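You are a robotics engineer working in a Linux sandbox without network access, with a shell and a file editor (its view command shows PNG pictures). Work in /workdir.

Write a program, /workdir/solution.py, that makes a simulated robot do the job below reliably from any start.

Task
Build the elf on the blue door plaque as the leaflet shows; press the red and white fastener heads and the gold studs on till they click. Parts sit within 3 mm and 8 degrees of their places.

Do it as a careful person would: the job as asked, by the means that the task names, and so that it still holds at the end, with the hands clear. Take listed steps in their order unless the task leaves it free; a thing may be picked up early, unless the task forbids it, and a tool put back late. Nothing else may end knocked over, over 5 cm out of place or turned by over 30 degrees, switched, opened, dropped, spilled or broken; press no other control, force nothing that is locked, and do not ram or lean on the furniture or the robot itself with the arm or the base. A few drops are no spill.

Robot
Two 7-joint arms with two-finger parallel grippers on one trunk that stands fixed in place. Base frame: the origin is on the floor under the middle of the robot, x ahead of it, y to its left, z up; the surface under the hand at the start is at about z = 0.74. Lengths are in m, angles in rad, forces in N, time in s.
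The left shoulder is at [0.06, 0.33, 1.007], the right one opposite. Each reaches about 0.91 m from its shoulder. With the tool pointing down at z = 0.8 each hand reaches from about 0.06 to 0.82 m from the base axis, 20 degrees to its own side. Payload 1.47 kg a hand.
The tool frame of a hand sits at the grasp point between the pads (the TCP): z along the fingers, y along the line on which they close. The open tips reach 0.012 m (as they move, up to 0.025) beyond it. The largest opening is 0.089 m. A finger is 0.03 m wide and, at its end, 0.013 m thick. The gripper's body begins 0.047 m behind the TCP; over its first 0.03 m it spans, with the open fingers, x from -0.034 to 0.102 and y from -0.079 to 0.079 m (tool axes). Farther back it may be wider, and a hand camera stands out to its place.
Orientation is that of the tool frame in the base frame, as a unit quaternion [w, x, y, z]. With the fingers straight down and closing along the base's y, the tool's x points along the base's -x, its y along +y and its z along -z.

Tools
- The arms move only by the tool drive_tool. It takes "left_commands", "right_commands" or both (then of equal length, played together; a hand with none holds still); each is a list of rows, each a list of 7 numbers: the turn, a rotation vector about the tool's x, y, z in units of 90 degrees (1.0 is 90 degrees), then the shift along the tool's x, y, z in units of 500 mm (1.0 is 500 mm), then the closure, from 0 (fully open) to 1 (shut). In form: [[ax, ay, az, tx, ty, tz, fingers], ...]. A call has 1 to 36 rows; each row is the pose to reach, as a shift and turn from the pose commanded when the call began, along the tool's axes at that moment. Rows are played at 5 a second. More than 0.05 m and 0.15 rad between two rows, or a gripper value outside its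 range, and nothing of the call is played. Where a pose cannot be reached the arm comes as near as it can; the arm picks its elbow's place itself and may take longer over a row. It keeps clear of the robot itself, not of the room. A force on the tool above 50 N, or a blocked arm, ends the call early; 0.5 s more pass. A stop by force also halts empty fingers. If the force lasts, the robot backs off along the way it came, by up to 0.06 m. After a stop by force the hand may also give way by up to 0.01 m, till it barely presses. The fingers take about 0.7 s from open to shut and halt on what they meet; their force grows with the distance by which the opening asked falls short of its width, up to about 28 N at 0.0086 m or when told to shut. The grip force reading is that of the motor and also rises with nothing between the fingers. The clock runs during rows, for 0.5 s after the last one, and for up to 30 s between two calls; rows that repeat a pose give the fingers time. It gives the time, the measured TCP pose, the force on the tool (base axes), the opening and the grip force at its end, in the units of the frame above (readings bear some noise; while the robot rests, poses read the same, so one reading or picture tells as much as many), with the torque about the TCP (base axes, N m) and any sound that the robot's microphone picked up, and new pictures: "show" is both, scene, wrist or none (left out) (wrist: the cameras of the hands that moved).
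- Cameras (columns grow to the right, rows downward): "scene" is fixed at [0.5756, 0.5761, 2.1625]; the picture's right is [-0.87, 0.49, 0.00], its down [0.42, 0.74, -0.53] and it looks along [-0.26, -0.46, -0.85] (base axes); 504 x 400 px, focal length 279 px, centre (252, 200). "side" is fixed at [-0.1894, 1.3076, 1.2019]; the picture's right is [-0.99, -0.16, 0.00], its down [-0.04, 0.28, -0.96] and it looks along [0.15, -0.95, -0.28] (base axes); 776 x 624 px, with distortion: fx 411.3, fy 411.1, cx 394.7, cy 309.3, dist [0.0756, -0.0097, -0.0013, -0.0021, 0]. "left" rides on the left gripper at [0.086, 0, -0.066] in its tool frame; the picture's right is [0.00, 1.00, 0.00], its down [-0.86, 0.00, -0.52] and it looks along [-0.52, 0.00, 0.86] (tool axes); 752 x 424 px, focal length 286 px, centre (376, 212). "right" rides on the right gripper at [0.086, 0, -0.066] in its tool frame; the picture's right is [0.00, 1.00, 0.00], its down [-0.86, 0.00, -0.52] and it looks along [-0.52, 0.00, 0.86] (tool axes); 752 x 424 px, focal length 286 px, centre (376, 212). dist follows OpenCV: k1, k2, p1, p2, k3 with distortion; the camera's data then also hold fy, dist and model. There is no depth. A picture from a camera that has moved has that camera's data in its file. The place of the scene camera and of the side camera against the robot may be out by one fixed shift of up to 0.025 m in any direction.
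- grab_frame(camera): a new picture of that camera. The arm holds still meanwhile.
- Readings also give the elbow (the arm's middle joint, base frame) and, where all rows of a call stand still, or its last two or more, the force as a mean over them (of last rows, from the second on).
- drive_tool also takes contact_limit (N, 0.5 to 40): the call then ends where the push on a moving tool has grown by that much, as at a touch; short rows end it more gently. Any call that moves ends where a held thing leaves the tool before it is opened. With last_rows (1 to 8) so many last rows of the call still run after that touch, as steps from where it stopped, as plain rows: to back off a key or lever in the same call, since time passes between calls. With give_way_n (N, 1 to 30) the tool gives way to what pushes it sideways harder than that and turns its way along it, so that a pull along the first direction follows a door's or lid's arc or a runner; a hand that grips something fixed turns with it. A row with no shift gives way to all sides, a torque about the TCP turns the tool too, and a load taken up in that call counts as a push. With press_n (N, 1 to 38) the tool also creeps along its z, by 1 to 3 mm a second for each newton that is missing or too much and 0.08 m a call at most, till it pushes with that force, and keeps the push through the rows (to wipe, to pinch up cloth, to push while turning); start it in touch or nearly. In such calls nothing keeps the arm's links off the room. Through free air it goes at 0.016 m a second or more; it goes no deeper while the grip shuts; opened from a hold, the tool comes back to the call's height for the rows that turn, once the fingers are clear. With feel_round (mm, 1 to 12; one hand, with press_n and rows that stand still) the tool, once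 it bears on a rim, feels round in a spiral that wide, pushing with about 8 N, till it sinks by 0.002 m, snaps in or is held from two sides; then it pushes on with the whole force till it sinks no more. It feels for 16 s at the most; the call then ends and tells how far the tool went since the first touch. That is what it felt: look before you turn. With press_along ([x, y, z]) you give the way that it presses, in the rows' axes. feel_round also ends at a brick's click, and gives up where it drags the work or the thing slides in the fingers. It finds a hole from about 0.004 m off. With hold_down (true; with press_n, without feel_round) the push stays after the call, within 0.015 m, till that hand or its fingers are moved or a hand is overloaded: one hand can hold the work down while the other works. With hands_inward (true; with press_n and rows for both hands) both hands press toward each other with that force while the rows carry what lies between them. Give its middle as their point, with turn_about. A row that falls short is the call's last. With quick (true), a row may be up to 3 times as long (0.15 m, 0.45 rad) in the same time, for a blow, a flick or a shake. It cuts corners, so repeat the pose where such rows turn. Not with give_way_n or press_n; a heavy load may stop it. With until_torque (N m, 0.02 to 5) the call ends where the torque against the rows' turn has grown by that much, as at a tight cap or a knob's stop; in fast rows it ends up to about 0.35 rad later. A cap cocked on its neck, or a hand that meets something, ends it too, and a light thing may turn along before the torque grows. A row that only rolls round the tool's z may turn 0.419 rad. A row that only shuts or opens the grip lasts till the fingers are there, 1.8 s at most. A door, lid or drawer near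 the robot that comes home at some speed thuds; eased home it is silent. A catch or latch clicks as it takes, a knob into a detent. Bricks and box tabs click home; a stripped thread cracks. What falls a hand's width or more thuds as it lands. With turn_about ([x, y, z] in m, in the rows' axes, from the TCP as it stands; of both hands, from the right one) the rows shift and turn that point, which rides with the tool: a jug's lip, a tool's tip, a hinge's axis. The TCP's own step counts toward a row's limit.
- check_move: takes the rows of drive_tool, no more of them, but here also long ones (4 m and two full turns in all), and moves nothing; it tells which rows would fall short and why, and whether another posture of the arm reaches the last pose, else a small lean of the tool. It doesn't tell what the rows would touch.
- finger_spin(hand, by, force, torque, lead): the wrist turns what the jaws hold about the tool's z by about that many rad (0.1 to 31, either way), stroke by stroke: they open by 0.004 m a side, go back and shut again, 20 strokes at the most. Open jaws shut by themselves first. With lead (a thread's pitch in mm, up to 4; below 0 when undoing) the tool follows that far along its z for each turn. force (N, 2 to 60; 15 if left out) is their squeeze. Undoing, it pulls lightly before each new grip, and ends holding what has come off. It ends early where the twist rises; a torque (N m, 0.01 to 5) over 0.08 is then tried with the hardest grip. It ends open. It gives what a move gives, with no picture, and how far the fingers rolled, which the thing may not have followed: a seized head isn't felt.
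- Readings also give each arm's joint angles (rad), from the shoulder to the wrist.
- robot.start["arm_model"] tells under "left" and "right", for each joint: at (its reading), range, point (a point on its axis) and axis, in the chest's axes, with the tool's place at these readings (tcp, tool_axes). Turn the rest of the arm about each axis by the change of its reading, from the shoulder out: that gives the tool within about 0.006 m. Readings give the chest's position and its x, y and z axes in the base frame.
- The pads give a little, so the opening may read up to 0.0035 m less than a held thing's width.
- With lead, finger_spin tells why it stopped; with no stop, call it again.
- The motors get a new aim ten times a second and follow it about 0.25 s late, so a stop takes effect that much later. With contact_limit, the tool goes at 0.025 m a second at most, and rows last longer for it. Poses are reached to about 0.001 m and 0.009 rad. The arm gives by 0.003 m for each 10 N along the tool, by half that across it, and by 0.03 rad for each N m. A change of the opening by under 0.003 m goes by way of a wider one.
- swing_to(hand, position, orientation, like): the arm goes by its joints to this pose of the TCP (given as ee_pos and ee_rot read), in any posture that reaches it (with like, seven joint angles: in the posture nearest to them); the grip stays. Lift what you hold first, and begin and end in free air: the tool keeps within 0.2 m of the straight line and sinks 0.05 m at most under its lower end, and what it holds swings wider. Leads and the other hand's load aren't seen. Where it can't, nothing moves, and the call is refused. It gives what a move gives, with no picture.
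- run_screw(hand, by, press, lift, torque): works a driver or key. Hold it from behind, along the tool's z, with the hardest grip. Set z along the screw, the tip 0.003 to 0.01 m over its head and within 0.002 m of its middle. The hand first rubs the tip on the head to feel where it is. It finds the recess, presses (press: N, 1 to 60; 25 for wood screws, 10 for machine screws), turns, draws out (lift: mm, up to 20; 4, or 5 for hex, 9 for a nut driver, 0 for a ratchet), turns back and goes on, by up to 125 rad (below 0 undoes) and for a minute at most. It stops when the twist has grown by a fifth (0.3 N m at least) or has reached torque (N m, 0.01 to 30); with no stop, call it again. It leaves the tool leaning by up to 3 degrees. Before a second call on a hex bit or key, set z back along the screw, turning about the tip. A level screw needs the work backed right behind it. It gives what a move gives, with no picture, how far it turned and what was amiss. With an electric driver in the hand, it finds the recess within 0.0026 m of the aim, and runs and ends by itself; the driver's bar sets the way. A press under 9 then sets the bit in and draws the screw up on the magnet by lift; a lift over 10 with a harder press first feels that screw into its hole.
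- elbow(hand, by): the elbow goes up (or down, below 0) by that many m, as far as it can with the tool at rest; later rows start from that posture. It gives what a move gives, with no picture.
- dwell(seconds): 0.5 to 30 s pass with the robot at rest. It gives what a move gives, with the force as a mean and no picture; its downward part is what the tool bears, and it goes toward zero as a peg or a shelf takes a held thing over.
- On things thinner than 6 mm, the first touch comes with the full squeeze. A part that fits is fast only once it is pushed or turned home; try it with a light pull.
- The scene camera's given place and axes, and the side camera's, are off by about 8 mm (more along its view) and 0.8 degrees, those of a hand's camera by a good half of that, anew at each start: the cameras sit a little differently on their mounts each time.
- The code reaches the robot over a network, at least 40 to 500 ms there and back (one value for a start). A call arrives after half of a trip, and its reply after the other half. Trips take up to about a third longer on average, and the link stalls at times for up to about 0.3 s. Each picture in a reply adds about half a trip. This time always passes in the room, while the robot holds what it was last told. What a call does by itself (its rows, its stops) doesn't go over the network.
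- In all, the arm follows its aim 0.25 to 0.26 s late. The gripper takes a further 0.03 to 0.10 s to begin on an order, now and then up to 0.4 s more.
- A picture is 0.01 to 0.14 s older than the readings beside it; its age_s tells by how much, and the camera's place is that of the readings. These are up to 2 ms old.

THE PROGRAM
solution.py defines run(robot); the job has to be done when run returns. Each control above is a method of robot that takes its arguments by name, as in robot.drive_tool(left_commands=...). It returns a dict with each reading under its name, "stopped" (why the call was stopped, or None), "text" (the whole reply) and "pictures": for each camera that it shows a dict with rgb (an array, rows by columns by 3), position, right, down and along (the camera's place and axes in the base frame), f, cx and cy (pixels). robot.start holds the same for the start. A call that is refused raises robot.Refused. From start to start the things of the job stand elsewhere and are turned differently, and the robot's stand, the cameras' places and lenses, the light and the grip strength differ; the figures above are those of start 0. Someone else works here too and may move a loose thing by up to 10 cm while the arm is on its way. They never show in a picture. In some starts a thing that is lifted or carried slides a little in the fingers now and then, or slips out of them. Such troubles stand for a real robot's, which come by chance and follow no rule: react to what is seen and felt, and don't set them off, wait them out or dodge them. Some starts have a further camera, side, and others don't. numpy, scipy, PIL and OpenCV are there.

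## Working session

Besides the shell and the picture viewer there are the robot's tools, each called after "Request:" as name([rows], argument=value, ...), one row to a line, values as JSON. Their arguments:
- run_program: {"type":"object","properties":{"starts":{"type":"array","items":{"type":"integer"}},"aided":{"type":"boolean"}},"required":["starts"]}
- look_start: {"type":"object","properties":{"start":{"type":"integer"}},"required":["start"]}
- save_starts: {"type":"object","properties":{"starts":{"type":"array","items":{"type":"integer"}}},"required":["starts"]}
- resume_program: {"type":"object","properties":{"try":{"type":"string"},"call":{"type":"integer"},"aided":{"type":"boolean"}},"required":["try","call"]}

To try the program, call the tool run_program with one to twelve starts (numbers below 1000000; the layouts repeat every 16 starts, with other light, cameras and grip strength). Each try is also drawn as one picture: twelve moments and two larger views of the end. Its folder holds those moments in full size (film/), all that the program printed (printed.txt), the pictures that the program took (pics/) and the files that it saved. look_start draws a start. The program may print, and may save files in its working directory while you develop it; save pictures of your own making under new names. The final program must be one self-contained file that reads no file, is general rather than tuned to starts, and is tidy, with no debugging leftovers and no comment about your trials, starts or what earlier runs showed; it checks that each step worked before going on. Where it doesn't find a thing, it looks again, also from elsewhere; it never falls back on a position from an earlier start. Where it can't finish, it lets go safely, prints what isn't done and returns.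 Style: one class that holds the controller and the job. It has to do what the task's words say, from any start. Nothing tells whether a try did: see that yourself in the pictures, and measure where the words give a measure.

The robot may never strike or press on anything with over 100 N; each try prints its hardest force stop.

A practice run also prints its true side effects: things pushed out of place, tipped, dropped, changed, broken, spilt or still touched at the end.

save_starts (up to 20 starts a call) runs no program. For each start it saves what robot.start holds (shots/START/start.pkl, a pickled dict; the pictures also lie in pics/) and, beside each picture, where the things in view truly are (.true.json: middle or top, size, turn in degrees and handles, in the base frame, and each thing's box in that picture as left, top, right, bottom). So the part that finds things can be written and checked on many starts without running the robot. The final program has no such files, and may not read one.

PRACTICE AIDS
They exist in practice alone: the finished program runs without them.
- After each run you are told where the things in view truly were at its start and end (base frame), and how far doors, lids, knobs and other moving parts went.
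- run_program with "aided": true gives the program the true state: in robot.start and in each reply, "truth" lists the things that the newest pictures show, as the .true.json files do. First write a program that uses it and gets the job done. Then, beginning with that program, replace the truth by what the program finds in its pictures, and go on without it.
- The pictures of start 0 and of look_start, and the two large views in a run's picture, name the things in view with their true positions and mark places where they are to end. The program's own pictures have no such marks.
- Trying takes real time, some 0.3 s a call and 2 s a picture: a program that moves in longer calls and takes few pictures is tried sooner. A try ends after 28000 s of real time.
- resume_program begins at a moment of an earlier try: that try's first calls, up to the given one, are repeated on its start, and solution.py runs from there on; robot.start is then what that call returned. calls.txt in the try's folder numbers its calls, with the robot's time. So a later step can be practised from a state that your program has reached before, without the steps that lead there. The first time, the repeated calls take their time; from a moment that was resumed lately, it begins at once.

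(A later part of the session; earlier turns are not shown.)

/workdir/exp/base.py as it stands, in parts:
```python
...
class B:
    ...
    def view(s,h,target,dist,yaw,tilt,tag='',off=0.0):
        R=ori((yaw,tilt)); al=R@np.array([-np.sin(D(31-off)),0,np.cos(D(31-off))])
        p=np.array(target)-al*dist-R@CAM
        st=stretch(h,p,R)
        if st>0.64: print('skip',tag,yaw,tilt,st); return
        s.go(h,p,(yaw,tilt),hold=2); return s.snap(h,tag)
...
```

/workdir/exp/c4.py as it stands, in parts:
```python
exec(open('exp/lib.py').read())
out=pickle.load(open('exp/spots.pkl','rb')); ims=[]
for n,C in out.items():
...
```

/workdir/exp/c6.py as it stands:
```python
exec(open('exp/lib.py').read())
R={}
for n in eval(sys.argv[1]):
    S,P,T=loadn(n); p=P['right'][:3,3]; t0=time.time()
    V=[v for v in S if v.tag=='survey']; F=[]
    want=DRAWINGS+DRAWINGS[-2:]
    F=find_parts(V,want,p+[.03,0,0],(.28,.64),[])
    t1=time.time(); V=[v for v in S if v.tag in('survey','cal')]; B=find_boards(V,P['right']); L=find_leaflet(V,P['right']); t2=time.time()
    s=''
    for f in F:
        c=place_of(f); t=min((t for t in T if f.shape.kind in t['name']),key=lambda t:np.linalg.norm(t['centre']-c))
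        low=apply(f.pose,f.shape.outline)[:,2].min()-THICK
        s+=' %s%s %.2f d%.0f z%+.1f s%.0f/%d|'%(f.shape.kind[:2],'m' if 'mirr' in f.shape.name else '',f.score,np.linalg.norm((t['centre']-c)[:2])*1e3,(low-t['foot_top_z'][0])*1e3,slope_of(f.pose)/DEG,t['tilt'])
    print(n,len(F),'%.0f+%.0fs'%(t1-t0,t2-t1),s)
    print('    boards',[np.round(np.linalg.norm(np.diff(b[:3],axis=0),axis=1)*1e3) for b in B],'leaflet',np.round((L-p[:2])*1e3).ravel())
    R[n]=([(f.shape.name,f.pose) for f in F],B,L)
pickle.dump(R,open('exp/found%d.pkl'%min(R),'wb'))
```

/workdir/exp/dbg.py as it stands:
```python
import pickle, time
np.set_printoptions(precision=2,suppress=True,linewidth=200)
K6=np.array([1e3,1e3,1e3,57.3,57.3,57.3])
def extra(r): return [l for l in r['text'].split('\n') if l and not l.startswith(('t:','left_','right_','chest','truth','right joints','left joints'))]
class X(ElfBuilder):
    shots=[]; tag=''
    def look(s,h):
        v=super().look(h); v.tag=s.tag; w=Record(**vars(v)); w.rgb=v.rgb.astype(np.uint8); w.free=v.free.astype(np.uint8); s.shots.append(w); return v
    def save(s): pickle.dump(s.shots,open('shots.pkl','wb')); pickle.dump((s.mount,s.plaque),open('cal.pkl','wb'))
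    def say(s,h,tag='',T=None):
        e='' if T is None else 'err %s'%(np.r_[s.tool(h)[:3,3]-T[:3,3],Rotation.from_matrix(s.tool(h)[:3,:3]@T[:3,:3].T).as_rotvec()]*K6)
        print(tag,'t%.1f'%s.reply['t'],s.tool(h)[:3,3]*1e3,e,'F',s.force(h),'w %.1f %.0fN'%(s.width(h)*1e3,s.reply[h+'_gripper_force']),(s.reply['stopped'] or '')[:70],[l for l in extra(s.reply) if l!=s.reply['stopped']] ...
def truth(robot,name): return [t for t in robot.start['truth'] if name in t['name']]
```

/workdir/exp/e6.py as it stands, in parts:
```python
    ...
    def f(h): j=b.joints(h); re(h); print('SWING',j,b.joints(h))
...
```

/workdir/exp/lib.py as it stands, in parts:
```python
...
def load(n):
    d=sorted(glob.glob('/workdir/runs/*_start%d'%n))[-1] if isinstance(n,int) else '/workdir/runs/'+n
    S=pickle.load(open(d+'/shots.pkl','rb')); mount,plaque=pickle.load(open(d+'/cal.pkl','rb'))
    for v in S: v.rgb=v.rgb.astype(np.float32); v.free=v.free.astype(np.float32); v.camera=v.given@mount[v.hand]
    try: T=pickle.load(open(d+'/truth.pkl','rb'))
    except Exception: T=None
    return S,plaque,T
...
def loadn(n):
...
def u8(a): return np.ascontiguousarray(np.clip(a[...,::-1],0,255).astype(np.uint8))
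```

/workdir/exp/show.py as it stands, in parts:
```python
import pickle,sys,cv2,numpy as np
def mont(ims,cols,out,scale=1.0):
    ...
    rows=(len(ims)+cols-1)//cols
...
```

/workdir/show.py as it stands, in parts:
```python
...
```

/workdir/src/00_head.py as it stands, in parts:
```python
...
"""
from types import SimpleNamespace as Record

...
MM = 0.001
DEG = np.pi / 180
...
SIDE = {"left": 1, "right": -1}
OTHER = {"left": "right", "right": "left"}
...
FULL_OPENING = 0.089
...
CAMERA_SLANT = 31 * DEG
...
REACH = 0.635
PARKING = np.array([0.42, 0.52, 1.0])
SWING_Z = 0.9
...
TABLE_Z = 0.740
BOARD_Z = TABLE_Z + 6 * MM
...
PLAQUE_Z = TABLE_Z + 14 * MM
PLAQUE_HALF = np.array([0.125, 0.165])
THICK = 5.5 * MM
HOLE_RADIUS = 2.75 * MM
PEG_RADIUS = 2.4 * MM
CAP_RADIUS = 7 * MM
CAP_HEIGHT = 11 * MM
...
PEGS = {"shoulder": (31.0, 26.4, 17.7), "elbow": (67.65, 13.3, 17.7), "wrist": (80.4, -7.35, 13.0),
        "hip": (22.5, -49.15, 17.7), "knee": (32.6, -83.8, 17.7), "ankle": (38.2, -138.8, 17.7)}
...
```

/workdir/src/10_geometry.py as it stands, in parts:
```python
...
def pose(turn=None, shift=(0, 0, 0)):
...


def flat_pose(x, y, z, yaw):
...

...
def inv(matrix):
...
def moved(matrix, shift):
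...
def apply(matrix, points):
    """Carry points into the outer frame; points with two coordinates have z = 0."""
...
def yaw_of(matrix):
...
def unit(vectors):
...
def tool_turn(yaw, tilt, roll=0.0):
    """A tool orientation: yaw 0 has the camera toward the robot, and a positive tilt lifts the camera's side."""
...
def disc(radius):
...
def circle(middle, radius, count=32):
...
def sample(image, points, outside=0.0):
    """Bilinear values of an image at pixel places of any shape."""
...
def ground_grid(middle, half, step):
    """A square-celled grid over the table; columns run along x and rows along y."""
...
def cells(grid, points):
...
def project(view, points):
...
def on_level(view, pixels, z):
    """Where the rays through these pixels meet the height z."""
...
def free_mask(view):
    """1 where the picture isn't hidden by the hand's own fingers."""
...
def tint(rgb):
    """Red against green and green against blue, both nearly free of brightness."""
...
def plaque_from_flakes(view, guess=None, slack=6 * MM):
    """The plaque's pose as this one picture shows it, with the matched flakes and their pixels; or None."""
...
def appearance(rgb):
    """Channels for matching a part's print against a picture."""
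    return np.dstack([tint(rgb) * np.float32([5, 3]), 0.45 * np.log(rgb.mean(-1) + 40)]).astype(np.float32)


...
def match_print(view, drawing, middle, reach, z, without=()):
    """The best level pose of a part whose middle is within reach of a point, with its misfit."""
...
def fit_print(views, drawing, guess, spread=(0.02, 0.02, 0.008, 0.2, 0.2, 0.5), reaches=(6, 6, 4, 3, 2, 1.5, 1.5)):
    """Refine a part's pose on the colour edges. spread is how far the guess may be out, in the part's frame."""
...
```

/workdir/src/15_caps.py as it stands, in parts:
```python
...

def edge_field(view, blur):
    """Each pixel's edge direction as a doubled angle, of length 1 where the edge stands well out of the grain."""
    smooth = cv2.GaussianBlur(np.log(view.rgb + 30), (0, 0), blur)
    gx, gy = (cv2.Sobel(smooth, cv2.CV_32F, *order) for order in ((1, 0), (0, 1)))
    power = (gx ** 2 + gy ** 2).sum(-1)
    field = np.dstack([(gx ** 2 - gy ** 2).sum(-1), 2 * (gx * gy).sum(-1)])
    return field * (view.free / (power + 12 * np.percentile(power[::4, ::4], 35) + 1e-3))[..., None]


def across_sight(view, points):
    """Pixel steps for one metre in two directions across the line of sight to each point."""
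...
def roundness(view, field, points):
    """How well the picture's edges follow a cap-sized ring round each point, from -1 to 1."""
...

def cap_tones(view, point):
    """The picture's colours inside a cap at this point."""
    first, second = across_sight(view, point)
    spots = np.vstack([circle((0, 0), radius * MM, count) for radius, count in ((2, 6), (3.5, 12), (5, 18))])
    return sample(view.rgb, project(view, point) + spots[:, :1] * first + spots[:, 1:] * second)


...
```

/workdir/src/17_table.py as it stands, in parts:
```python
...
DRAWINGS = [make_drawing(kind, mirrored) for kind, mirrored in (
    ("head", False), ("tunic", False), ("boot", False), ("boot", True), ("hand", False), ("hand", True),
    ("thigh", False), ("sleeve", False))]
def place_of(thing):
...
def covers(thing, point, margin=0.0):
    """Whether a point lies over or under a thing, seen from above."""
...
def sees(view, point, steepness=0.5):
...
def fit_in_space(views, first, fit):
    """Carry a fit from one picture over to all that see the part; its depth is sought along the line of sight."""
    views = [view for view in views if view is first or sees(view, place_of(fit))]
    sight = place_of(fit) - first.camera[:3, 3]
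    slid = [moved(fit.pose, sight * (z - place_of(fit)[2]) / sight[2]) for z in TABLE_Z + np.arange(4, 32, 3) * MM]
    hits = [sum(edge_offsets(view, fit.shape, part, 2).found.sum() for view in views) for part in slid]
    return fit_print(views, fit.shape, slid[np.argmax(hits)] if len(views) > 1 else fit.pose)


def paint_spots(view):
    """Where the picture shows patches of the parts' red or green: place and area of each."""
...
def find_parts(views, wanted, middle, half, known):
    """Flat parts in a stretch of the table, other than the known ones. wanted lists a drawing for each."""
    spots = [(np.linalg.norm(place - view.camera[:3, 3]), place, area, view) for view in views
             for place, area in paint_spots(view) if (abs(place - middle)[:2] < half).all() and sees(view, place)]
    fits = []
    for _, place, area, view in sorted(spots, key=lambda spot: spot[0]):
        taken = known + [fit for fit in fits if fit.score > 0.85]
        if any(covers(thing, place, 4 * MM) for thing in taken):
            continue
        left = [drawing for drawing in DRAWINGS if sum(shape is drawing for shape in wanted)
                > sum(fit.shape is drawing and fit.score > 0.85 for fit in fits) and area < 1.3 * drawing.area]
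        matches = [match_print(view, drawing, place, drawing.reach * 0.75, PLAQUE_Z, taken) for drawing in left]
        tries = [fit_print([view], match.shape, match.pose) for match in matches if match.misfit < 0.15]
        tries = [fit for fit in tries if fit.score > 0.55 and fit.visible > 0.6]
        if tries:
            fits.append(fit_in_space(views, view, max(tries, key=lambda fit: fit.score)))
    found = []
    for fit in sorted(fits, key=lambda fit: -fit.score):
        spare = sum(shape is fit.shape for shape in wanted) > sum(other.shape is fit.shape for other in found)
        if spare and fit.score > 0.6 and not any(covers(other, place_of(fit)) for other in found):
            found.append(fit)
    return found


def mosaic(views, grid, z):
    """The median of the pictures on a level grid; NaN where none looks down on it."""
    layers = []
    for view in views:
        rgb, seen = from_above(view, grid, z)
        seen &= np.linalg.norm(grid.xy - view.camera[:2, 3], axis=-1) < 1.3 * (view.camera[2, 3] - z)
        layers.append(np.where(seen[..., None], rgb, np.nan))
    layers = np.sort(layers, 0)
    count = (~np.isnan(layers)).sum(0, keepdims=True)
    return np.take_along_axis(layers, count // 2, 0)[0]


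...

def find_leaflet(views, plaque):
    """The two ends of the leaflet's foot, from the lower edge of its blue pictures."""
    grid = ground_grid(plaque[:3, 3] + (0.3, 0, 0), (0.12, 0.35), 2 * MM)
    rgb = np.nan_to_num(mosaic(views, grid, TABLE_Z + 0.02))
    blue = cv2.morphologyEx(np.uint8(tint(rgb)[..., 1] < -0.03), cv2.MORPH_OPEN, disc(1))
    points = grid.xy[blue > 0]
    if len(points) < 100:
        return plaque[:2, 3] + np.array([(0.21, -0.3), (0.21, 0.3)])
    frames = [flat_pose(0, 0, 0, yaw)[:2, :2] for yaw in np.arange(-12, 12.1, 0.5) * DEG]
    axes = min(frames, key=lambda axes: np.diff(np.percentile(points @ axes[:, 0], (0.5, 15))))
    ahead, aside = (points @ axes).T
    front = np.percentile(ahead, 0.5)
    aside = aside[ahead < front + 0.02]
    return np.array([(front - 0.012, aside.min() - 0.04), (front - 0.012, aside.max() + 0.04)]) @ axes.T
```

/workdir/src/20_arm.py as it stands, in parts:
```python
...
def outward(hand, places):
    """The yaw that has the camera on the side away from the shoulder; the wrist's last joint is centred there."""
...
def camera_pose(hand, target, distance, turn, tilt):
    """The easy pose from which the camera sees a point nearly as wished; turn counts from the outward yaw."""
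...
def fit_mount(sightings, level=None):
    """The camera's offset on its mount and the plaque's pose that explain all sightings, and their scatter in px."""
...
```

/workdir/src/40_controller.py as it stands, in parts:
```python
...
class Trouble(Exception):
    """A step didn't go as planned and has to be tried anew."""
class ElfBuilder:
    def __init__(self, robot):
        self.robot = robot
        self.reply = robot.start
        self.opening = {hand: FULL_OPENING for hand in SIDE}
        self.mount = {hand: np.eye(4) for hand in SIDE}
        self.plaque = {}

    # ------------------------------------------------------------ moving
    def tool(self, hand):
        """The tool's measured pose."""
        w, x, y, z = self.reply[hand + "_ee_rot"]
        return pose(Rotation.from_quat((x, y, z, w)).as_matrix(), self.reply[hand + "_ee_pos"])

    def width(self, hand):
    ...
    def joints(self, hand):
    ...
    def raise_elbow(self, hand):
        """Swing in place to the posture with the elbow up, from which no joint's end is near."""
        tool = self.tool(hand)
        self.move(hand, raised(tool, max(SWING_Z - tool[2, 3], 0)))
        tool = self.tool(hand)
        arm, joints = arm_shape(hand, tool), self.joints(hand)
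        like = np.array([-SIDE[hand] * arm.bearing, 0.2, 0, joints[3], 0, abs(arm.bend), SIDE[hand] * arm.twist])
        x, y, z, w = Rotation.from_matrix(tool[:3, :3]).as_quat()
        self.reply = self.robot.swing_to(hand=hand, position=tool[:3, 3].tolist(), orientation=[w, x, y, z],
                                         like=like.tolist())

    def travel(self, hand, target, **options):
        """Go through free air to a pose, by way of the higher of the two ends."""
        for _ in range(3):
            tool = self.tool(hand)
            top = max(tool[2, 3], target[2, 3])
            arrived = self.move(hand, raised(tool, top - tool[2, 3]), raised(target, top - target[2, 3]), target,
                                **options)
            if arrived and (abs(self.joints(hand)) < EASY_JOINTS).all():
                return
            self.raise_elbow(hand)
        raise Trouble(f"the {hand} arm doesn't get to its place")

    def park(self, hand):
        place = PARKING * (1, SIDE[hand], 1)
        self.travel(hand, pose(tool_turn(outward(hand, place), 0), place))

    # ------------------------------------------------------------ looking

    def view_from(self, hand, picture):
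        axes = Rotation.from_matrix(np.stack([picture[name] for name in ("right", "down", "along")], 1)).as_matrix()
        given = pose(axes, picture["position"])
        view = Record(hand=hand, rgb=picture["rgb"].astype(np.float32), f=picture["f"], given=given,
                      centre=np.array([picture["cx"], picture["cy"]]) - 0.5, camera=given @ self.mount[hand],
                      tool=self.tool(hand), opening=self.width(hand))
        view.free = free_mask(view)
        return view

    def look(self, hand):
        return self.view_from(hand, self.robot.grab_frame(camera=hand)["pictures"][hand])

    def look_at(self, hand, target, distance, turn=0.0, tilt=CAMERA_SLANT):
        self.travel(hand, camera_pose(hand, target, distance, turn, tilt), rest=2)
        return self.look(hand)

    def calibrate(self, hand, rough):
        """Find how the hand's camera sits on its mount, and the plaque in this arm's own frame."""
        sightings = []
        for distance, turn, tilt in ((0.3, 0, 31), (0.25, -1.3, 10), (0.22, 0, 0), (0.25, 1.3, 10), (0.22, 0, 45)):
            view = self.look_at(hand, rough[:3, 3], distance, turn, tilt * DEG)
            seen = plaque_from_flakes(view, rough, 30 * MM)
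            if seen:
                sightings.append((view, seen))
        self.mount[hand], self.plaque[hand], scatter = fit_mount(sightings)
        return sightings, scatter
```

```bash
cd /workdir && python3 - <<'E'
s=open('/workdir/src/17_table.py').read()
a=s.index('def find_leaflet')
s=s[:a]+'''def find_leaflet(views, plaque):
    """The pose of the leaflet's foot, the first long straight edge behind the plaque; its x points backward."""
    grid = ground_grid(plaque[:3, 3] + (0.26, 0, 0), (0.09, 0.15), 1.5 * MM)
    shade = cv2.GaussianBlur(np.log(mosaic(views, grid, TABLE_Z).mean(-1) + 30), (0, 0), 0.8, sigmaY=3)
    slope = np.clip(np.nan_to_num(abs(np.gradient(shade, axis=1))), 0, 0.03)
    feet = [flat_pose(plaque[0, 3] + ahead, plaque[1, 3], TABLE_Z, yaw)
            for ahead in np.arange(0.19, 0.33, 1.5 * MM) for yaw in np.arange(-10, 10.1, 0.5) * DEG]
    line = np.c_[np.zeros(60), np.linspace(-0.145, 0.145, 60)]
    strength = np.percentile(sample(slope, cells(grid, [apply(foot, line) for foot in feet])), 25, axis=1)
    first = np.argmax(strength >= 0.6 * strength.max())
    return feet[first + strength[first:first + 160].argmax()]
'''
open('/workdir/src/17_table.py','w').write(s)
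E
cat > exp/c7.py <<'E'
exec(open('exp/lib.py').read())
ims=[]
for n in range(16,31):
    S,P,T=loadn(n); p=P['right'][:3,3]; V=[v for v in S if v.tag in('survey','cal')]
    L=find_leaflet(V,P['right']); g=ground_grid(p+[.26,0,0],(.1,.32),1.5*MM); im=u8(np.nan_to_num(mosaic(V,g,TABLE_Z)))
    for u in cells(g,apply(L,np.c_[np.zeros(13),np.linspace(-.3,.3,13)])): cv2.circle(im,tuple(np.int32(u+.5)),2,(255,0,255),-1)
    im=np.ascontiguousarray(im.transpose(1,0,2)[::-1,::-1]); cv2.putText(im,'%d %.0f'%(n,(L[0,3]-p[0])*1e3),(3,14),0,.5,(0,255,255)); ims.append(im)
mont(ims,3,'v/a.png')
for n in (16,22):
    S,P,T=loadn(n); V=[v for v in S if v.tag=='survey']
    for t in T:
        if 'thigh' in t['name']:
            c=np.array(t['centre']); print(n,c)
            for v in V:
                if sees(v,c):
                    sp=[(round(a*1e6)) for q,a in paint_spots(v) if np.linalg.norm(q-c)<.03]; m=match_print(v,DRAWINGS[6],c,.025,PLAQUE_Z); f=fit_print([v],m.shape,m.pose); print('  ',sp,'%.2f %.2f %.2f'%(m.misfit,f.score,f.visible),'dist %.2f'%np.linalg.norm(c-v.camera[:3,3]))
print([d.area*1e6 for d in DRAWINGS])
E
./py exp/c7.py
```

```text
16 [0.39 0.33 0.74]
   [1051] 0.13 1.00 0.58 dist 0.36
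   [1500] 0.13 1.00 1.00 dist 0.32
16 [0.43 0.46 0.75]
   [1381] 0.33 1.00 1.00 dist 0.29
   [1330] 0.47 1.00 1.00 dist 0.36
22 [0.55 0.38 0.75]
   [1581] 0.12 1.00 0.83 dist 0.33
   [1490] 0.15 1.00 1.00 dist 0.31
22 [0.42 0.33 0.74]
   [1477] 0.10 0.97 0.93 dist 0.34
   [1474] 0.09 0.99 1.00 dist 0.31
[11552.999999999998, 9744.0, 2862.9999999999995, 2871.0, 2132.0, 2137.9999999999995, 1746.0, 1348.0]
```

View /workdir/v/a.png

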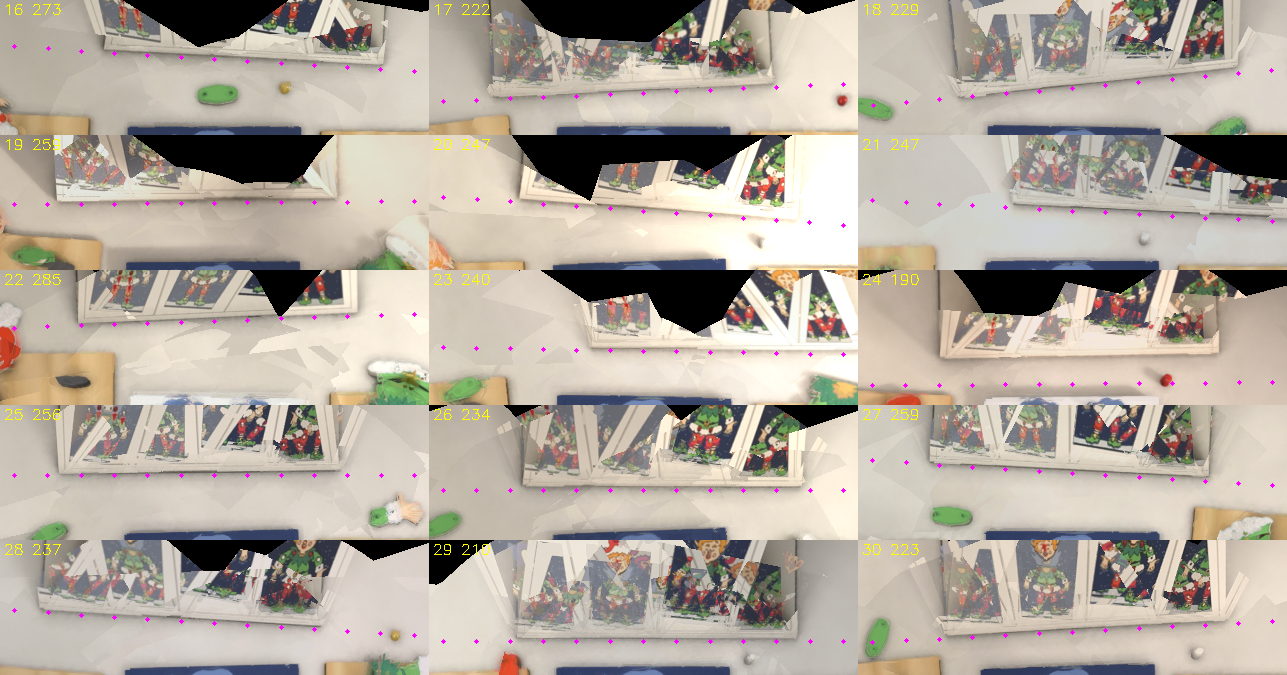

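```bash
cd /workdir && python3 - <<'E'
s=open('/workdir/src/17_table.py').read()
s=s.replace("np.arange(0.19, 0.33, 1.5 * MM)","np.arange(0.2, 0.33, 1.5 * MM)")
s=s.replace("""    views = [view for view in views if view is first or sees(view, place_of(fit))]
""","""    others = [view for view in views if view is not first and sees(view, place_of(fit))]
    views = [first] + sorted(others, key=lambda view: np.linalg.norm(place_of(fit) - view.camera[:3, 3]))[:2]
""")
s=s.replace("""    return fit_print(views, fit.shape, slid[np.argmax(hits)] if len(views) > 1 else fit.pose)""","""    joint = fit_print(views, fit.shape, slid[np.argmax(hits)] if others else fit.pose)
    return joint if joint.score > 0.7 * fit.score else fit""")
s=s.replace("""            fits.append(fit_in_space(views, view, max(tries, key=lambda fit: fit.score)))""","""            best = max(tries, key=lambda fit: fit.score)
            fits.append(Record(shape=best.shape, pose=fit_in_space(views, view, best).pose, score=best.score))""")
s=s.replace("match.misfit < 0.15]","match.misfit < 0.17]")
open('/workdir/src/17_table.py','w').write(s)
s=open('/workdir/src/10_geometry.py').read()
s=s.replace("np.dstack([tint(rgb) * np.float32([5, 3]), 0.45","np.dstack([1.3 * np.tanh(tint(rgb) * np.float32([4, 2.5])), 0.45")
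open('/workdir/src/10_geometry.py','w').write(s)
s=open('exp/c6.py').read()
s=s.replace("print('    boards',[np.round(np.linalg.norm(np.diff(b[:3],axis=0),axis=1)*1e3) for b in B],'leaflet',np.round((L-p[:2])*1e3).ravel())","")
s=s.replace("'%.0f+%.0fs'%(t1-t0,t2-t1),s)","'%.0f+%.0fs'%(t1-t0,t2-t1),'L%.0f'%((L[0,3]-p[0])*1e3),s)").replace("' %s%s %.2f d%.0f z%+.1f s%.0f/%d|'","' %s%s %.2f d%.0f z%+.0f s%.0f/%d|'")
open('exp/c6.py','w').write(s)
E
T=500 ./py exp/c6.py "range(16,24)" > v/o1.txt & T=500 ./py exp/c6.py "range(24,31)" > v/o2.txt; wait; cat v/o1.txt v/o2.txt | sed 's/ d[012] / /g'
```

```text
16 10 6+2s L272  th 1.00 z+3 s18/19| th 1.00 z-0 s2/0| sl 0.99 d3 z+4 s3/0| bo 0.99 d8 z-1 s0/0| ha 0.98 z-3 s2/0| he 0.97 d6 z+3 s9/8| sl 0.97 z+0 s0/0| bom 0.97 d8 z-0 s10/10| ham 0.95 z+0 s9/9| tu 0.89 z-1 s0/0|
17 10 6+2s L221  th 1.00 z-0 s0/0| th 1.00 z-0 s10/10| sl 1.00 z-1 s3/0| sl 1.00 z-0 s0/0| ham 0.97 z-1 s0/0| tu 0.97 z+0 s6/6| he 0.96 d5 z+1 s7/7| ha 0.95 z-1 s0/0| bo 0.94 d8 z+2 s10/10| bom 0.91 d8 z-1 s0/0|
18 10 4+2s L229  th 1.00 z-0 s1/0| sl 1.00 z-1 s8/8| th 0.99 z+2 s15/16| sl 0.99 z-1 s1/0| bo 0.99 d8 z-1 s0/0| bom 0.99 d8 z+1 s6/7| he 0.98 d5 z-1 s0/0| tu 0.98 z-1 s0/0| ham 0.97 z-1 s2/0| ha 0.95 z-1 s7/6|
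19 9 4+2s L259  th 0.99 z-0 s1/0| th 0.99 z+1 s8/9| sl 0.99 z+1 s2/0| bo 0.98 d8 z+0 s8/8| bom 0.97 d8 z+3 s9/10| tu 0.95 z+3 s9/9| ham 0.95 z-1 s9/9| he 0.94 d5 z+3 s8/8| sl 0.92 z+1 s11/13|
20 10 5+2s L247  sl 1.00 z+1 s23/23| th 1.00 z+1 s15/15| he 0.99 d6 z+1 s8/8| bom 0.98 d8 z-1 s1/0| bo 0.98 d8 z+0 s5/5| ham 0.97 z-1 s6/5| th 0.97 z-2 s3/0| ha 0.95 z-2 s2/0| tu 0.93 z-1 s0/0| sl 0.90 z+1 s11/13|
21 10 5+2s L247  sl 1.00 z-0 s13/13| sl 1.00 z-0 s0/0| th 1.00 z-0 s1/0| ham 0.99 z-1 s1/0| th 0.99 z-0 s14/14| bom 0.99 d8 z-0 s0/0| bo 0.99 d9 z+2 s12/13| he 0.98 d5 z+5 s9/9| tu 0.96 z+1 s7/7| ha 0.92 z+2 s15/14|
22 10 5+2s L286  th 1.00 d3 z-1 s18/19| sl 0.99 z-1 s2/0| th 0.99 z-0 s3/0| bom 0.99 d7 z-3 s2/0| ham 0.98 z+4 s7/9| he 0.98 d4 z+1 s7/7| bo 0.96 d9 z+0 s15/14| ha 0.95 z-1 s1/0| tu 0.94 z+2 s9/9| sl 0.92 z-1 s1/0|
23 10 5+2s L239  th 1.00 z+0 s10/11| ha 1.00 z-1 s11/11| sl 1.00 z+0 s0/0| bom 0.99 d8 z+0 s13/13| he 0.98 d5 z+2 s9/9| ham 0.98 z-1 s1/0| th 0.98 z-1 s1/0| bo 0.96 d8 z-1 s0/0| sl 0.94 z-0 s1/0| tu 0.93 z-0 s9/9|
24 10 6+2s L227  sl 1.00 z-0 s2/0| sl 1.00 z+1 s15/16| th 1.00 z+1 s8/8| he 0.99 d6 z+1 s10/10| bom 0.98 d8 z-1 s1/0| bo 0.98 d9 z+1 s10/10| ham 0.97 z-1 s1/0| ha 0.97 z-2 s2/0| th 0.97 z+0 s15/16| tu 0.94 z+2 s7/7|
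25 10 5+2s L254  th 1.00 z+1 s10/12| sl 1.00 z-0 s1/0| th 1.00 z+1 s10/10| bom 0.97 d8 z-2 s1/0| he 0.97 d5 z+3 s7/7| bo 0.96 d9 z-0 s0/0| sl 0.96 z+2 s6/8| ha 0.95 z-1 s1/0| ham 0.94 z-3 s2/0| tu 0.89 z-1 s0/0|
26 10 4+2s L233  th 1.00 z+1 s10/10| th 1.00 z+1 s11/10| sl 1.00 z-1 s1/0| sl 1.00 z-2 s0/0| bom 0.99 d8 z+4 s12/12| he 0.99 d6 z+2 s9/8| ha 0.98 z-1 s3/0| bo 0.97 d7 z-1 s1/0| tu 0.94 z-2 s1/0| ham 0.92 z+6 s18/19|
27 10 4+2s L259  th 1.00 z-0 s7/10| sl 1.00 z+1 s2/0| th 1.00 z+3 s16/18| sl 1.00 z-1 s0/0| bo 1.00 d8 z+1 s10/10| bom 0.97 d9 z-1 s1/0| he 0.97 d6 z+3 s8/9| tu 0.97 z-1 s0/0| ha 0.95 z+1 s10/10| ham 0.92 z-0 s0/0|
28 10 4+2s L236  sl 1.00 z-1 s1/0| th 1.00 z-2 s14/17| ham 1.00 z-1 s9/7| th 1.00 z+2 s12/12| bom 1.00 d9 z-0 s0/0| he 1.00 d6 z+0 s7/7| ha 0.99 z-0 s1/0| bo 0.99 d8 z+0 s10/10| sl 0.99 z-1 s6/0| tu 0.96 z+2 s7/7|
29 10 5+2s L208  th 1.00 z-0 s11/11| ha 0.99 z-3 s2/0| th 0.99 z-1 s1/0| bom 0.99 d8 z+0 s16/17| bo 0.99 d8 z-1 s6/5| he 0.99 d5 z+5 s9/9| sl 0.98 z+0 s6/0| ham 0.98 z-4 s8/0| sl 0.95 z+1 s9/10| tu 0.94 z-1 s8/8|
30 10 5+2s L223  sl 1.00 z-1 s2/0| th 1.00 z+0 s11/11| th 1.00 z-1 s2/0| sl 1.00 z-1 s0/0| he 0.99 d5 z+1 s9/9| bom 0.97 d8 z+1 s12/12| ha 0.97 z-1 s1/0| ham 0.96 z-1 s1/0| bo 0.95 d8 z-1 s6/6| tu 0.84 z+1 s7/7|
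```

```bash
cd /workdir && cat > exp/c8.py <<'E'
exec(open('exp/lib.py').read())
out=pickle.load(open('exp/spots.pkl','rb')); R={**pickle.load(open('exp/found16.pkl','rb')),**pickle.load(open('exp/found24.pkl','rb'))}
import matplotlib
E
cat > exp/c8.py <<'E'
exec(open('exp/lib.py').read())
out=pickle.load(open('exp/spots.pkl','rb')); R={**pickle.load(open('exp/found16.pkl','rb')),**pickle.load(open('exp/found24.pkl','rb'))}
im=np.full((600,1300,3),255,np.uint8); ims=[]
for n,C in out.items():
    F=[Record(shape=[d for d in DRAWINGS if d.name==k][0],pose=p) for k,p in R[n][0]]; L=R[n][2]
    C=[c for c in C if c.score>.45 and not any(covers(f,c.place,2*MM) for f in F) and apply(inv(L),c.place)[0]<0]
    C=sorted(C,key=lambda c:-c.score); K=[]
    for c in C:
        for k in K:
            if np.linalg.norm(c.place-k.place)<0.011: k.all.append(c); break
        else: c.all=[c]; K.append(c)
    print(n,' '.join('%.2f/%d'%(k.score,len(k.all)) for k in K[6:16]))
    for i,k in enumerate(K):
      for c in k.all:
        t=np.median(tint(c.tones),0); b=np.median(c.tones.max(1)); col=(0,0,0) if i>=10 else tuple(map(int,np.median(c.tones,0)[::-1]*.8))
        cv2.circle(im,(int(150+t[0]*1000),int(500-t[1]*1500)),3 if i<10 else 1,col,-1)
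        cv2.circle(im,(int(750+b*1.7),int(500-t[1]*1500)),3 if i<10 else 1,col,-1)
for v in np.arange(-.1,.55,.1): cv2.putText(im,'%.1f'%v,(int(140+v*1000),595),0,.4,(0,0,0))
for v in np.arange(0,.35,.05): cv2.putText(im,'%.2f'%v,(0,int(504-v*1500)),0,.4,(0,0,0))
for v in range(0,320,50): cv2.putText(im,'%d'%v,(int(740+v*1.7),595),0,.4,(0,0,0))
cv2.imwrite('v/a.png',im)
E
./py exp/c8.py
```

```text
16 0.79/5 0.76/2 0.70/1 0.64/1 0.56/1 0.55/2 0.54/3 0.53/3 0.52/1 0.52/3
17 0.87/6 0.83/3 0.79/3 0.76/1 0.66/3 0.56/2 0.55/3 0.53/1 0.53/1 0.52/2
18 0.86/4 0.84/4 0.84/2 0.83/2 0.56/2 0.54/1 0.53/1 0.53/2 0.52/3 0.50/1
19 0.85/3 0.84/3 0.83/6 0.82/3 0.60/1 0.59/2 0.56/2 0.56/1 0.54/2 0.54/6
20 0.79/4 0.76/2 0.73/6 0.70/1 0.58/2 0.56/1 0.55/2 0.52/1 0.51/2 0.51/1
21 0.87/4 0.87/3 0.85/2 0.70/4 0.64/2 0.56/1 0.55/2 0.53/1 0.52/1 0.52/1
22 0.79/2 0.78/5 0.70/2 0.69/1 0.59/2 0.54/2 0.53/3 0.52/1 0.52/3 0.51/1
23 0.86/3 0.77/2 0.71/3 0.67/2 0.64/1 0.60/5 0.60/1 0.55/2 0.54/2 0.53/2
24 0.82/2 0.76/3 0.76/2 0.70/1 0.64/1 0.61/3 0.60/3 0.59/1 0.54/2 0.54/2
25 0.85/6 0.83/2 0.74/1 0.64/3 0.64/2 0.56/2 0.55/1 0.54/3 0.54/2 0.53/1
26 0.87/3 0.86/2 0.84/1 0.66/1 0.64/1 0.57/2 0.56/1 0.56/4 0.53/1 0.53/3
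27 0.85/2 0.85/4 0.84/1 0.80/4 0.55/3 0.55/1 0.53/4 0.52/5 0.52/3 0.51/1
28 0.83/6 0.82/3 0.81/2 0.67/2 0.58/1 0.56/2 0.52/2 0.52/2 0.52/2 0.51/2
29 0.86/3 0.80/4 0.78/6 0.67/3 0.56/2 0.55/2 0.55/1 0.52/2 0.52/1 0.51/3
30 0.81/4 0.80/3 0.78/4 0.60/1 0.59/5 0.54/1 0.52/2 0.52/1 0.49/1 0.48/1
```

View /workdir/v/a.png

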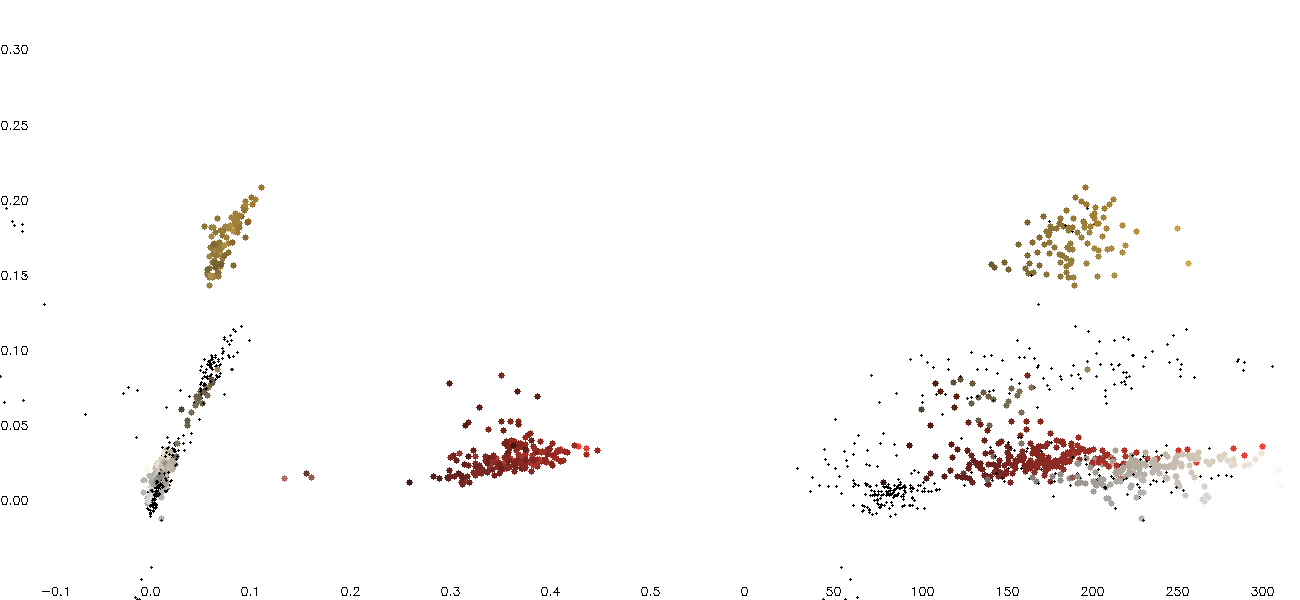

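```bash
cd /workdir && cat > exp/c9.py <<'E'
exec(open('exp/lib.py').read())
R={**pickle.load(open('exp/found16.pkl','rb')),**pickle.load(open('exp/found24.pkl','rb'))}
# leaflet lean by photo-consistency
for n in (16,18,22):
    S,P,T=loadn(n); L=R[n][2]; V=[v for v in S if v.tag=='leaflet']; out=[]
    yy,hh=np.meshgrid(np.arange(-.15,.15,.002),np.arange(0.02,.14,.002))
    for off in np.arange(-.005,.03,.002):
      for lean in np.arange(5,40,1.)*DEG:
        X=apply(L,np.dstack([off+hh*np.tan(lean),yy,hh])); U=[project(v,X) for v in V]; ok=np.all([sample(v.free,u)>.9 for v,u in zip(V,U)],0)
        if ok.sum()>800: out.append((np.corrcoef([sample(v.rgb,u)[ok].mean(-1) for v,u in zip(V,U)])[0,1],off,lean/DEG))
    print(n,np.round(max(out),3) if out else None)
ims=[]
for kind in ('head','tunic'):
  d=[d for d in DRAWINGS if d.kind==kind][0]; k=d.knob; L=[]
  for n in (16,18,25,27,30):
    S,P,T=loadn(n); Tp=[p for nm,p in R[n][0] if nm==kind][0]; c=apply(Tp,(*k.middle,k.height/2))
    for v in S:
        if v.tag!='leaflet' and sees(v,c,0.3): s=c-v.camera[:3,3]; L.append((np.linalg.norm(s)/(1.2-abs(unit(s)@Tp[:3,2])),v,c,Tp))
  for _,v,c,Tp in sorted(L,key=lambda x:x[0])[:6]:
    s=unit(c-v.camera[:3,3]); e1=unit(np.cross(s,Tp[:3,2])); e2=np.cross(s,e1); g=np.linspace(-.02,.02,240); X=c+g[None,:,None]*e1+g[:,None,None]*e2
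    im=u8(cv2.remap(v.rgb,project(v,X).astype(np.float32),None,cv2.INTER_CUBIC))
    for z in (0,k.height):
        q=circle(k.middle,k.half[0],12) if kind=='head' else k.middle+k.half*np.array([(1,1),(1,-1),(-1,-1),(-1,1)])
        w=apply(Tp,np.c_[q,np.full(len(q),z)])-c
        for u in np.c_[w@e1,w@e2]*6000+120: cv2.circle(im,tuple(np.int32(u)),2,(255,0,0),-1)
    cv2.putText(im,'%.0f'%(np.arccos(abs(s@Tp[:3,2]))/DEG),(3,14),0,.5,(255,0,0)); ims.append(im)
mont(ims,6,'v/a.png')
E
./py exp/c9.py
```

```text
16 [ 0.96  0.   29.  ]
18 [ 0.98 -0.   30.  ]
22 [ 0.93  0.   29.  ]
```

View /workdir/v/a.png

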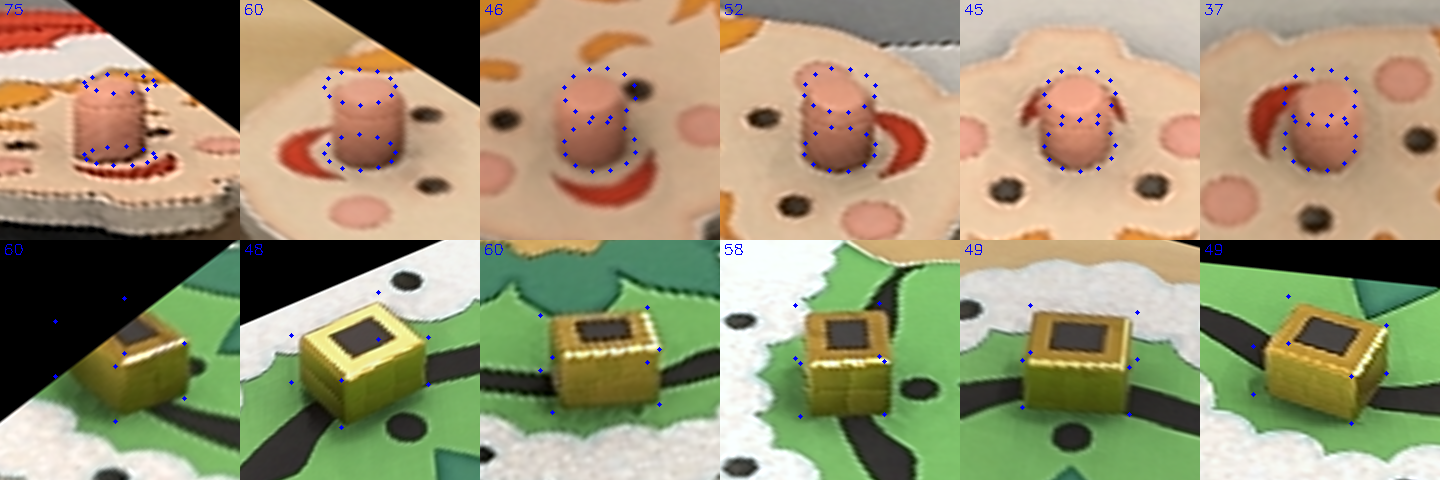

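```bash
cd /workdir
python3 - <<'E'
s=open('/workdir/src/15_caps.py').read()
a=s.index('def cap_tones')
s=s[:a]+'''def cap_tones(view, point, rings=((2, 6), (3.5, 12), (5, 18))):
    """The picture's colours on rings round a point; each ring is a radius in mm and a count."""
    first, second = across_sight(view, point)
    spots = np.vstack([circle((0, 0), radius * MM, count) for radius, count in rings])
    return sample(view.rgb, project(view, point) + spots[:, :1] * first + spots[:, 1:] * second)


def cap_colour(tones):
    red, yellow = tint(tones).T
    if np.percentile(red, 70) > max(0.11, 1.5 * np.median(yellow)):
        return "red"
    if np.percentile(yellow, 65) > 0.135 and np.median(red) > 0.03:
        return "gold"
    if np.percentile(abs(yellow), 35) < 0.045 and abs(np.median(red)) < 0.06 and np.percentile(tones, 65) > 125:
        return "white"
    return None


def spot_caps(view, middle, half, level):
    """Round things of a cap's size and colour in a stretch of the table, taken to lie at this height."""
    grid = ground_grid(middle, half, 1.5 * MM)
    points = np.dstack([grid.xy, np.full(grid.shape, level)]).astype(np.float32)
    usable = (sample(view.free, project(view, points)) > 0.9) & (unit(points - view.camera[:3, 3])[..., 2] < -0.6)
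    if not usable.any():
        return []
    score = np.zeros(grid.shape, np.float32)
    score[usable] = roundness(view, edge_field(view, 0.7 * MM * view.f / (view.camera[2, 3] - level)), points[usable])
    score = cv2.GaussianBlur(score, (0, 0), 0.6)
    peaks = (score > 0.5) & (score == cv2.dilate(score, disc(6)))
    spots = [Record(place=place.astype(float), score=value, colour=cap_colour(cap_tones(view, place)), view=view)
             for place, value in zip(points[peaks], score[peaks])]
    return [spot for spot in spots if spot.colour]
'''
s=s.replace('''def edge_field(''','''CAPS = {colour: Record(kind=colour, name=name, middle=np.zeros(2), outline=circle((0, 0), CAP_RADIUS), knob=None)
        for colour, name in (("red", "red fastener head"), ("white", "white fastener head"), ("gold", "gold stud"))}


def edge_field(''',1)
open('/workdir/src/15_caps.py','w').write(s)
s=open('/workdir/src/17_table.py').read()
s=s.replace('''def mosaic(''','''def find_caps(views, middle, half, parts, plaque, leaflet):
    """Caps in a stretch of the table, the surest first; they are taken to stand upright."""
    level = BOARD_Z + 3 * MM
    fittings = apply(plaque, np.array([(side * x, y, z / 2) for x, y, z in PEGS.values() for side in (-1, 1)]
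                                      + [(-3, y, 11) for y in range(66, 135, 10)]) * MM)
    groups = []
    for spot in sorted((spot for view in views for spot in spot_caps(view, middle, half, level)),
                       key=lambda spot: -spot.score):
        pixel = project(spot.view, spot.place)
        if (abs(apply(inv(plaque), on_level(spot.view, pixel, PLAQUE_Z + 5 * MM))[:2]) < PLAQUE_HALF).all():
            spot.place = on_level(spot.view, pixel, PLAQUE_Z + CAP_HEIGHT / 2)
        printed = any(covers(part, on_level(spot.view, pixel, place_of(part)[2] + height), margin)
                      for part in parts for height, margin in ((0, 2 * MM), (8 * MM, -8 * MM)))
        if printed or np.linalg.norm(fittings - spot.place, axis=1).min() < 0.016 \\
                or apply(inv(leaflet), spot.place)[0] > -4 * MM:
            continue
        near = [group for group in groups if np.linalg.norm(group[0].place - spot.place) < 11 * MM]
        (near[0] if near else groups.append([]) or groups[-1]).append(spot)
    caps = []
    for group in groups:
        place = np.mean([spot.place for spot in group], 0)
        caps.append(Record(shape=CAPS[group[0].colour], pose=pose(None, place), score=group[0].score))
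    return caps


def mosaic(''')
open('/workdir/src/17_table.py','w').write(s)

s=open('/workdir/src/40_controller.py').read()
s=s.replace('''        self.plaque = {}
''','''        self.shift = {hand: np.zeros(3) for hand in SIDE}
        self.gain = {hand: np.ones(3, np.float32) for hand in SIDE}
        self.parked = set()
        self.plaque = None
''')
s=s.replace('''        """The tool's measured pose."""''','''        """The tool's measured pose, in the frame that both arms agree on."""''')
s=s.replace('''self.reply[hand + "_ee_pos"])''','''self.reply[hand + "_ee_pos"] + self.shift[hand])''')
s=s.replace("position=tool[:3, 3].tolist(), orientation=[w, x, y, z],\n                                         like=like.tolist())","position=(tool[:3, 3] - self.shift[hand]).tolist(),\n                                         orientation=[w, x, y, z], like=like.tolist())")
s=s.replace('''        for _ in range(3):
            tool = self.tool(hand)
            top''','''        self.parked.discard(hand)
        for _ in range(3):
            tool = self.tool(hand)
            top''')
a=s.index('    def park')
s=s[:a]+'''    def park(self, hand):
        if hand not in self.parked:
            place = PARKING * (1, SIDE[hand], 1)
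            self.travel(hand, pose(tool_turn(outward(hand, place), 0), place))
            self.parked.add(hand)

    # ------------------------------------------------------------ looking

    def view_from(self, hand, picture):
        axes = Rotation.from_matrix(np.stack([picture[name] for name in ("right", "down", "along")], 1)).as_matrix()
        given = pose(axes, picture["position"] + self.shift[hand])
        view = Record(hand=hand, rgb=picture["rgb"] * self.gain[hand], f=picture["f"], given=given,
                      centre=np.array([picture["cx"], picture["cy"]]) - 0.5, camera=given @ self.mount[hand],
                      tool=self.tool(hand), opening=self.width(hand))
        view.free = free_mask(view)
        return view

    def look(self, hand):
        return self.view_from(hand, self.robot.grab_frame(camera=hand)["pictures"][hand])

    def look_from(self, hand, tool):
        self.park(OTHER[hand])
        self.travel(hand, tool, rest=2, opening=FULL_OPENING)
        return self.look(hand)

    def look_at(self, hand, target, distance, turn=0.0, tilt=CAMERA_SLANT):
        return self.look_from(hand, camera_pose(hand, target, distance, turn, tilt))

    def look_closely(self, hand, target, distance):
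        """Two pictures of a spot, from left and right of it."""
        tool = camera_pose(hand, target, distance, 0.0, 24 * DEG)
        return [self.look_from(hand, moved(tool, side * 0.05 * tool[:3, 1])) for side in (-1, 1)]

    def find_plaque(self, views=()):
        """The plaque's pose, from these pictures or else from new ones."""
        fresh = (self.look_at(hand, np.array([x, y, PLAQUE_Z]), 0.32) for x, y in PLAQUE_SEARCH for hand in SIDE)
        for view in chain(views, fresh):
            seen = plaque_from_flakes(view)
            if seen:
                return flat_pose(*seen.pose[:2, 3], PLAQUE_Z, yaw_of(seen.pose))
        raise Trouble("the plaque isn't to be seen")

    def calibrate(self, hand):
        """Find on the plaque how the hand's camera sits on its mount and renders colours, and the arm's offset."""
        views = [self.look_at(hand, self.plaque[:3, 3], distance, turn, tilt * DEG) for distance, turn, tilt in (
            (0.3, 0, 31), (0.25, -1.3, 10), (0.22, 0, 0), (0.25, 1.3, 10), (0.22, 0, 42))]
        plaque, scatter = self.plaque, np.inf
        for slack in (30 * MM, 6 * MM):
            sightings = [(view, seen) for view in views if (seen := plaque_from_flakes(view, plaque, slack))]
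            if len(sightings) < 4:
                break
            self.mount[hand], plaque, scatter = fit_mount(sightings)
            for view in views:
                view.camera = view.given @ self.mount[hand]
        if scatter > 0.6:
            raise Trouble(f"the {hand} camera's pictures of the plaque don't agree")
        if not self.shift[OTHER[hand]].any():
            self.plaque = flat_pose(*plaque[:2, 3], PLAQUE_Z, yaw_of(plaque))
        shift = self.plaque[:3, 3] - plaque[:3, 3]
        spots = apply(plaque, circle((0, -0.005), 0.012, 8))
        gain = np.float32(PLAQUE_BLUE / np.median([sample(view.rgb, project(view, spots)) for view in views], (0, 1)))
        self.shift[hand] += shift
        self.gain[hand] *= gain
        for view in views:
            view.rgb, view.camera = view.rgb * gain, moved(view.camera, shift)
        return views

    def sweep(self, hand, spots, distance, turn=0.0):
        """Pictures of spots on the hand's side of the table, given from the plaque's middle."""
        return [self.look_at(hand, self.plaque[:3, 3] + (x, SIDE[hand] * y, 0), distance, turn) for x, y in spots]
'''
open('/workdir/src/40_controller.py','w').write(s)
s=open('/workdir/src/00_head.py').read()
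s=s.replace("from types import","from itertools import chain\nfrom types import")
s=s.replace("THICK = 5.5 * MM\nHOLE","PLAQUE_BLUE = np.array([105, 122, 159])\nPLAQUE_SEARCH = ((0.62, 0.03), (0.72, 0.03), (0.5, 0.03), (0.62, 0.18), (0.62, -0.15))\nTHICK = 5.5 * MM\nHOLE")
s=s.replace("PARKING = np.array([0.42, 0.52, 1.0])","PARKING = np.array([0.46, 0.5, 0.98])")
open('/workdir/src/00_head.py','w').write(s)
s=open('/workdir/exp/dbg.py').read()
s=s.replace("w.rgb=v.rgb.astype(np.uint8); w.free=v.free.astype(np.uint8);","w.gain=s.gain[h].copy(); w.shift=s.shift[h].copy(); w.rgb=np.round(v.rgb/w.gain).astype(np.uint8); w.free=None; w.truth=s.truth; w.t=s.reply['t'];")
s=s.replace("        v=super().look(h); v.tag","        r=s.robot.grab_frame(camera=h); s.truth=r.get('truth'); v=s.view_from(h,r['pictures'][h]); v.tag")
s=s.replace("pickle.dump((s.mount,s.plaque),open('cal.pkl','wb'))","pickle.dump(dict(mount=s.mount,shift=s.shift,gain=s.gain,plaque=s.plaque,**{k:getattr(s,k,None) for k in('boards','leaflet')}),open('state.pkl','wb'))")
open('/workdir/exp/dbg.py','w').write(s)
E
cat >> exp/lib.py <<'E'
def load2(n):
    d=sorted(glob.glob('/workdir/runs/*_start%d'%n))[-1] if isinstance(n,int) else '/workdir/runs/'+n
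    S=pickle.load(open(d+'/shots.pkl','rb')); st=Record(**pickle.load(open(d+'/state.pkl','rb'))); st.dir=d
    class L:
        tags=[v.tag for v in S]; raw=S
        def __len__(s): return len(S)
        def __getitem__(s,i):
            v=Record(**vars(S[i])); h=v.hand; v.rgb=v.rgb*st.gain[h]; dl=st.shift[h]-v.shift; v.camera=moved(v.given@st.mount[h],dl); v.tool=moved(v.tool,dl); v.free=free_mask(v); return v
        def of(s,*tags): return [s[i] for i,t in enumerate(s.tags) if t in tags]
    return L(),st
E
cat > exp/e7.py <<'E'
def run(robot):
    b=X(robot); views=[b.view_from(h,robot.start['pictures'][h]) for h in SIDE]
    for h in SIDE: b.raise_elbow(h)
    re=b.raise_elbow
    def f(h): j=b.joints(h); re(h); print('SWING',j,b.joints(h))
    b.raise_elbow=f
    try:
        b.plaque=b.find_plaque(views); h='right'
        b.tag='cal'; V=b.calibrate(h); b.tag='survey'; W=b.sweep(h,((.12,.22),(.12,.46),(-.11,.46),(-.11,.22)),0.28)
        p=b.plaque[:3,3]; b.leaflet=find_leaflet(V+W,b.plaque)
        F=find_parts(W,DRAWINGS+DRAWINGS[-2:],p+[.03,0,0],(.3,.64),[]); C=find_caps(W+V[:1],p+[.03,-.24,0],(.28,.33),F,b.plaque,b.leaflet)
        print([f.shape.name for f in F],' '.join('%s%.2f'%(c.shape.kind[0],c.score) for c in C)); out=[]
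        for c in C[:11]:
            b.tag='cap'; out.append((c.shape.kind,place_of(c),len(b.shots))); b.look_closely(h,place_of(c),0.16)
        pickle.dump(out,open('caps.pkl','wb'))
    finally: b.save()
E
python3 build.py exp/dbg.py exp/e7.py
```

```text
1084 lines
```

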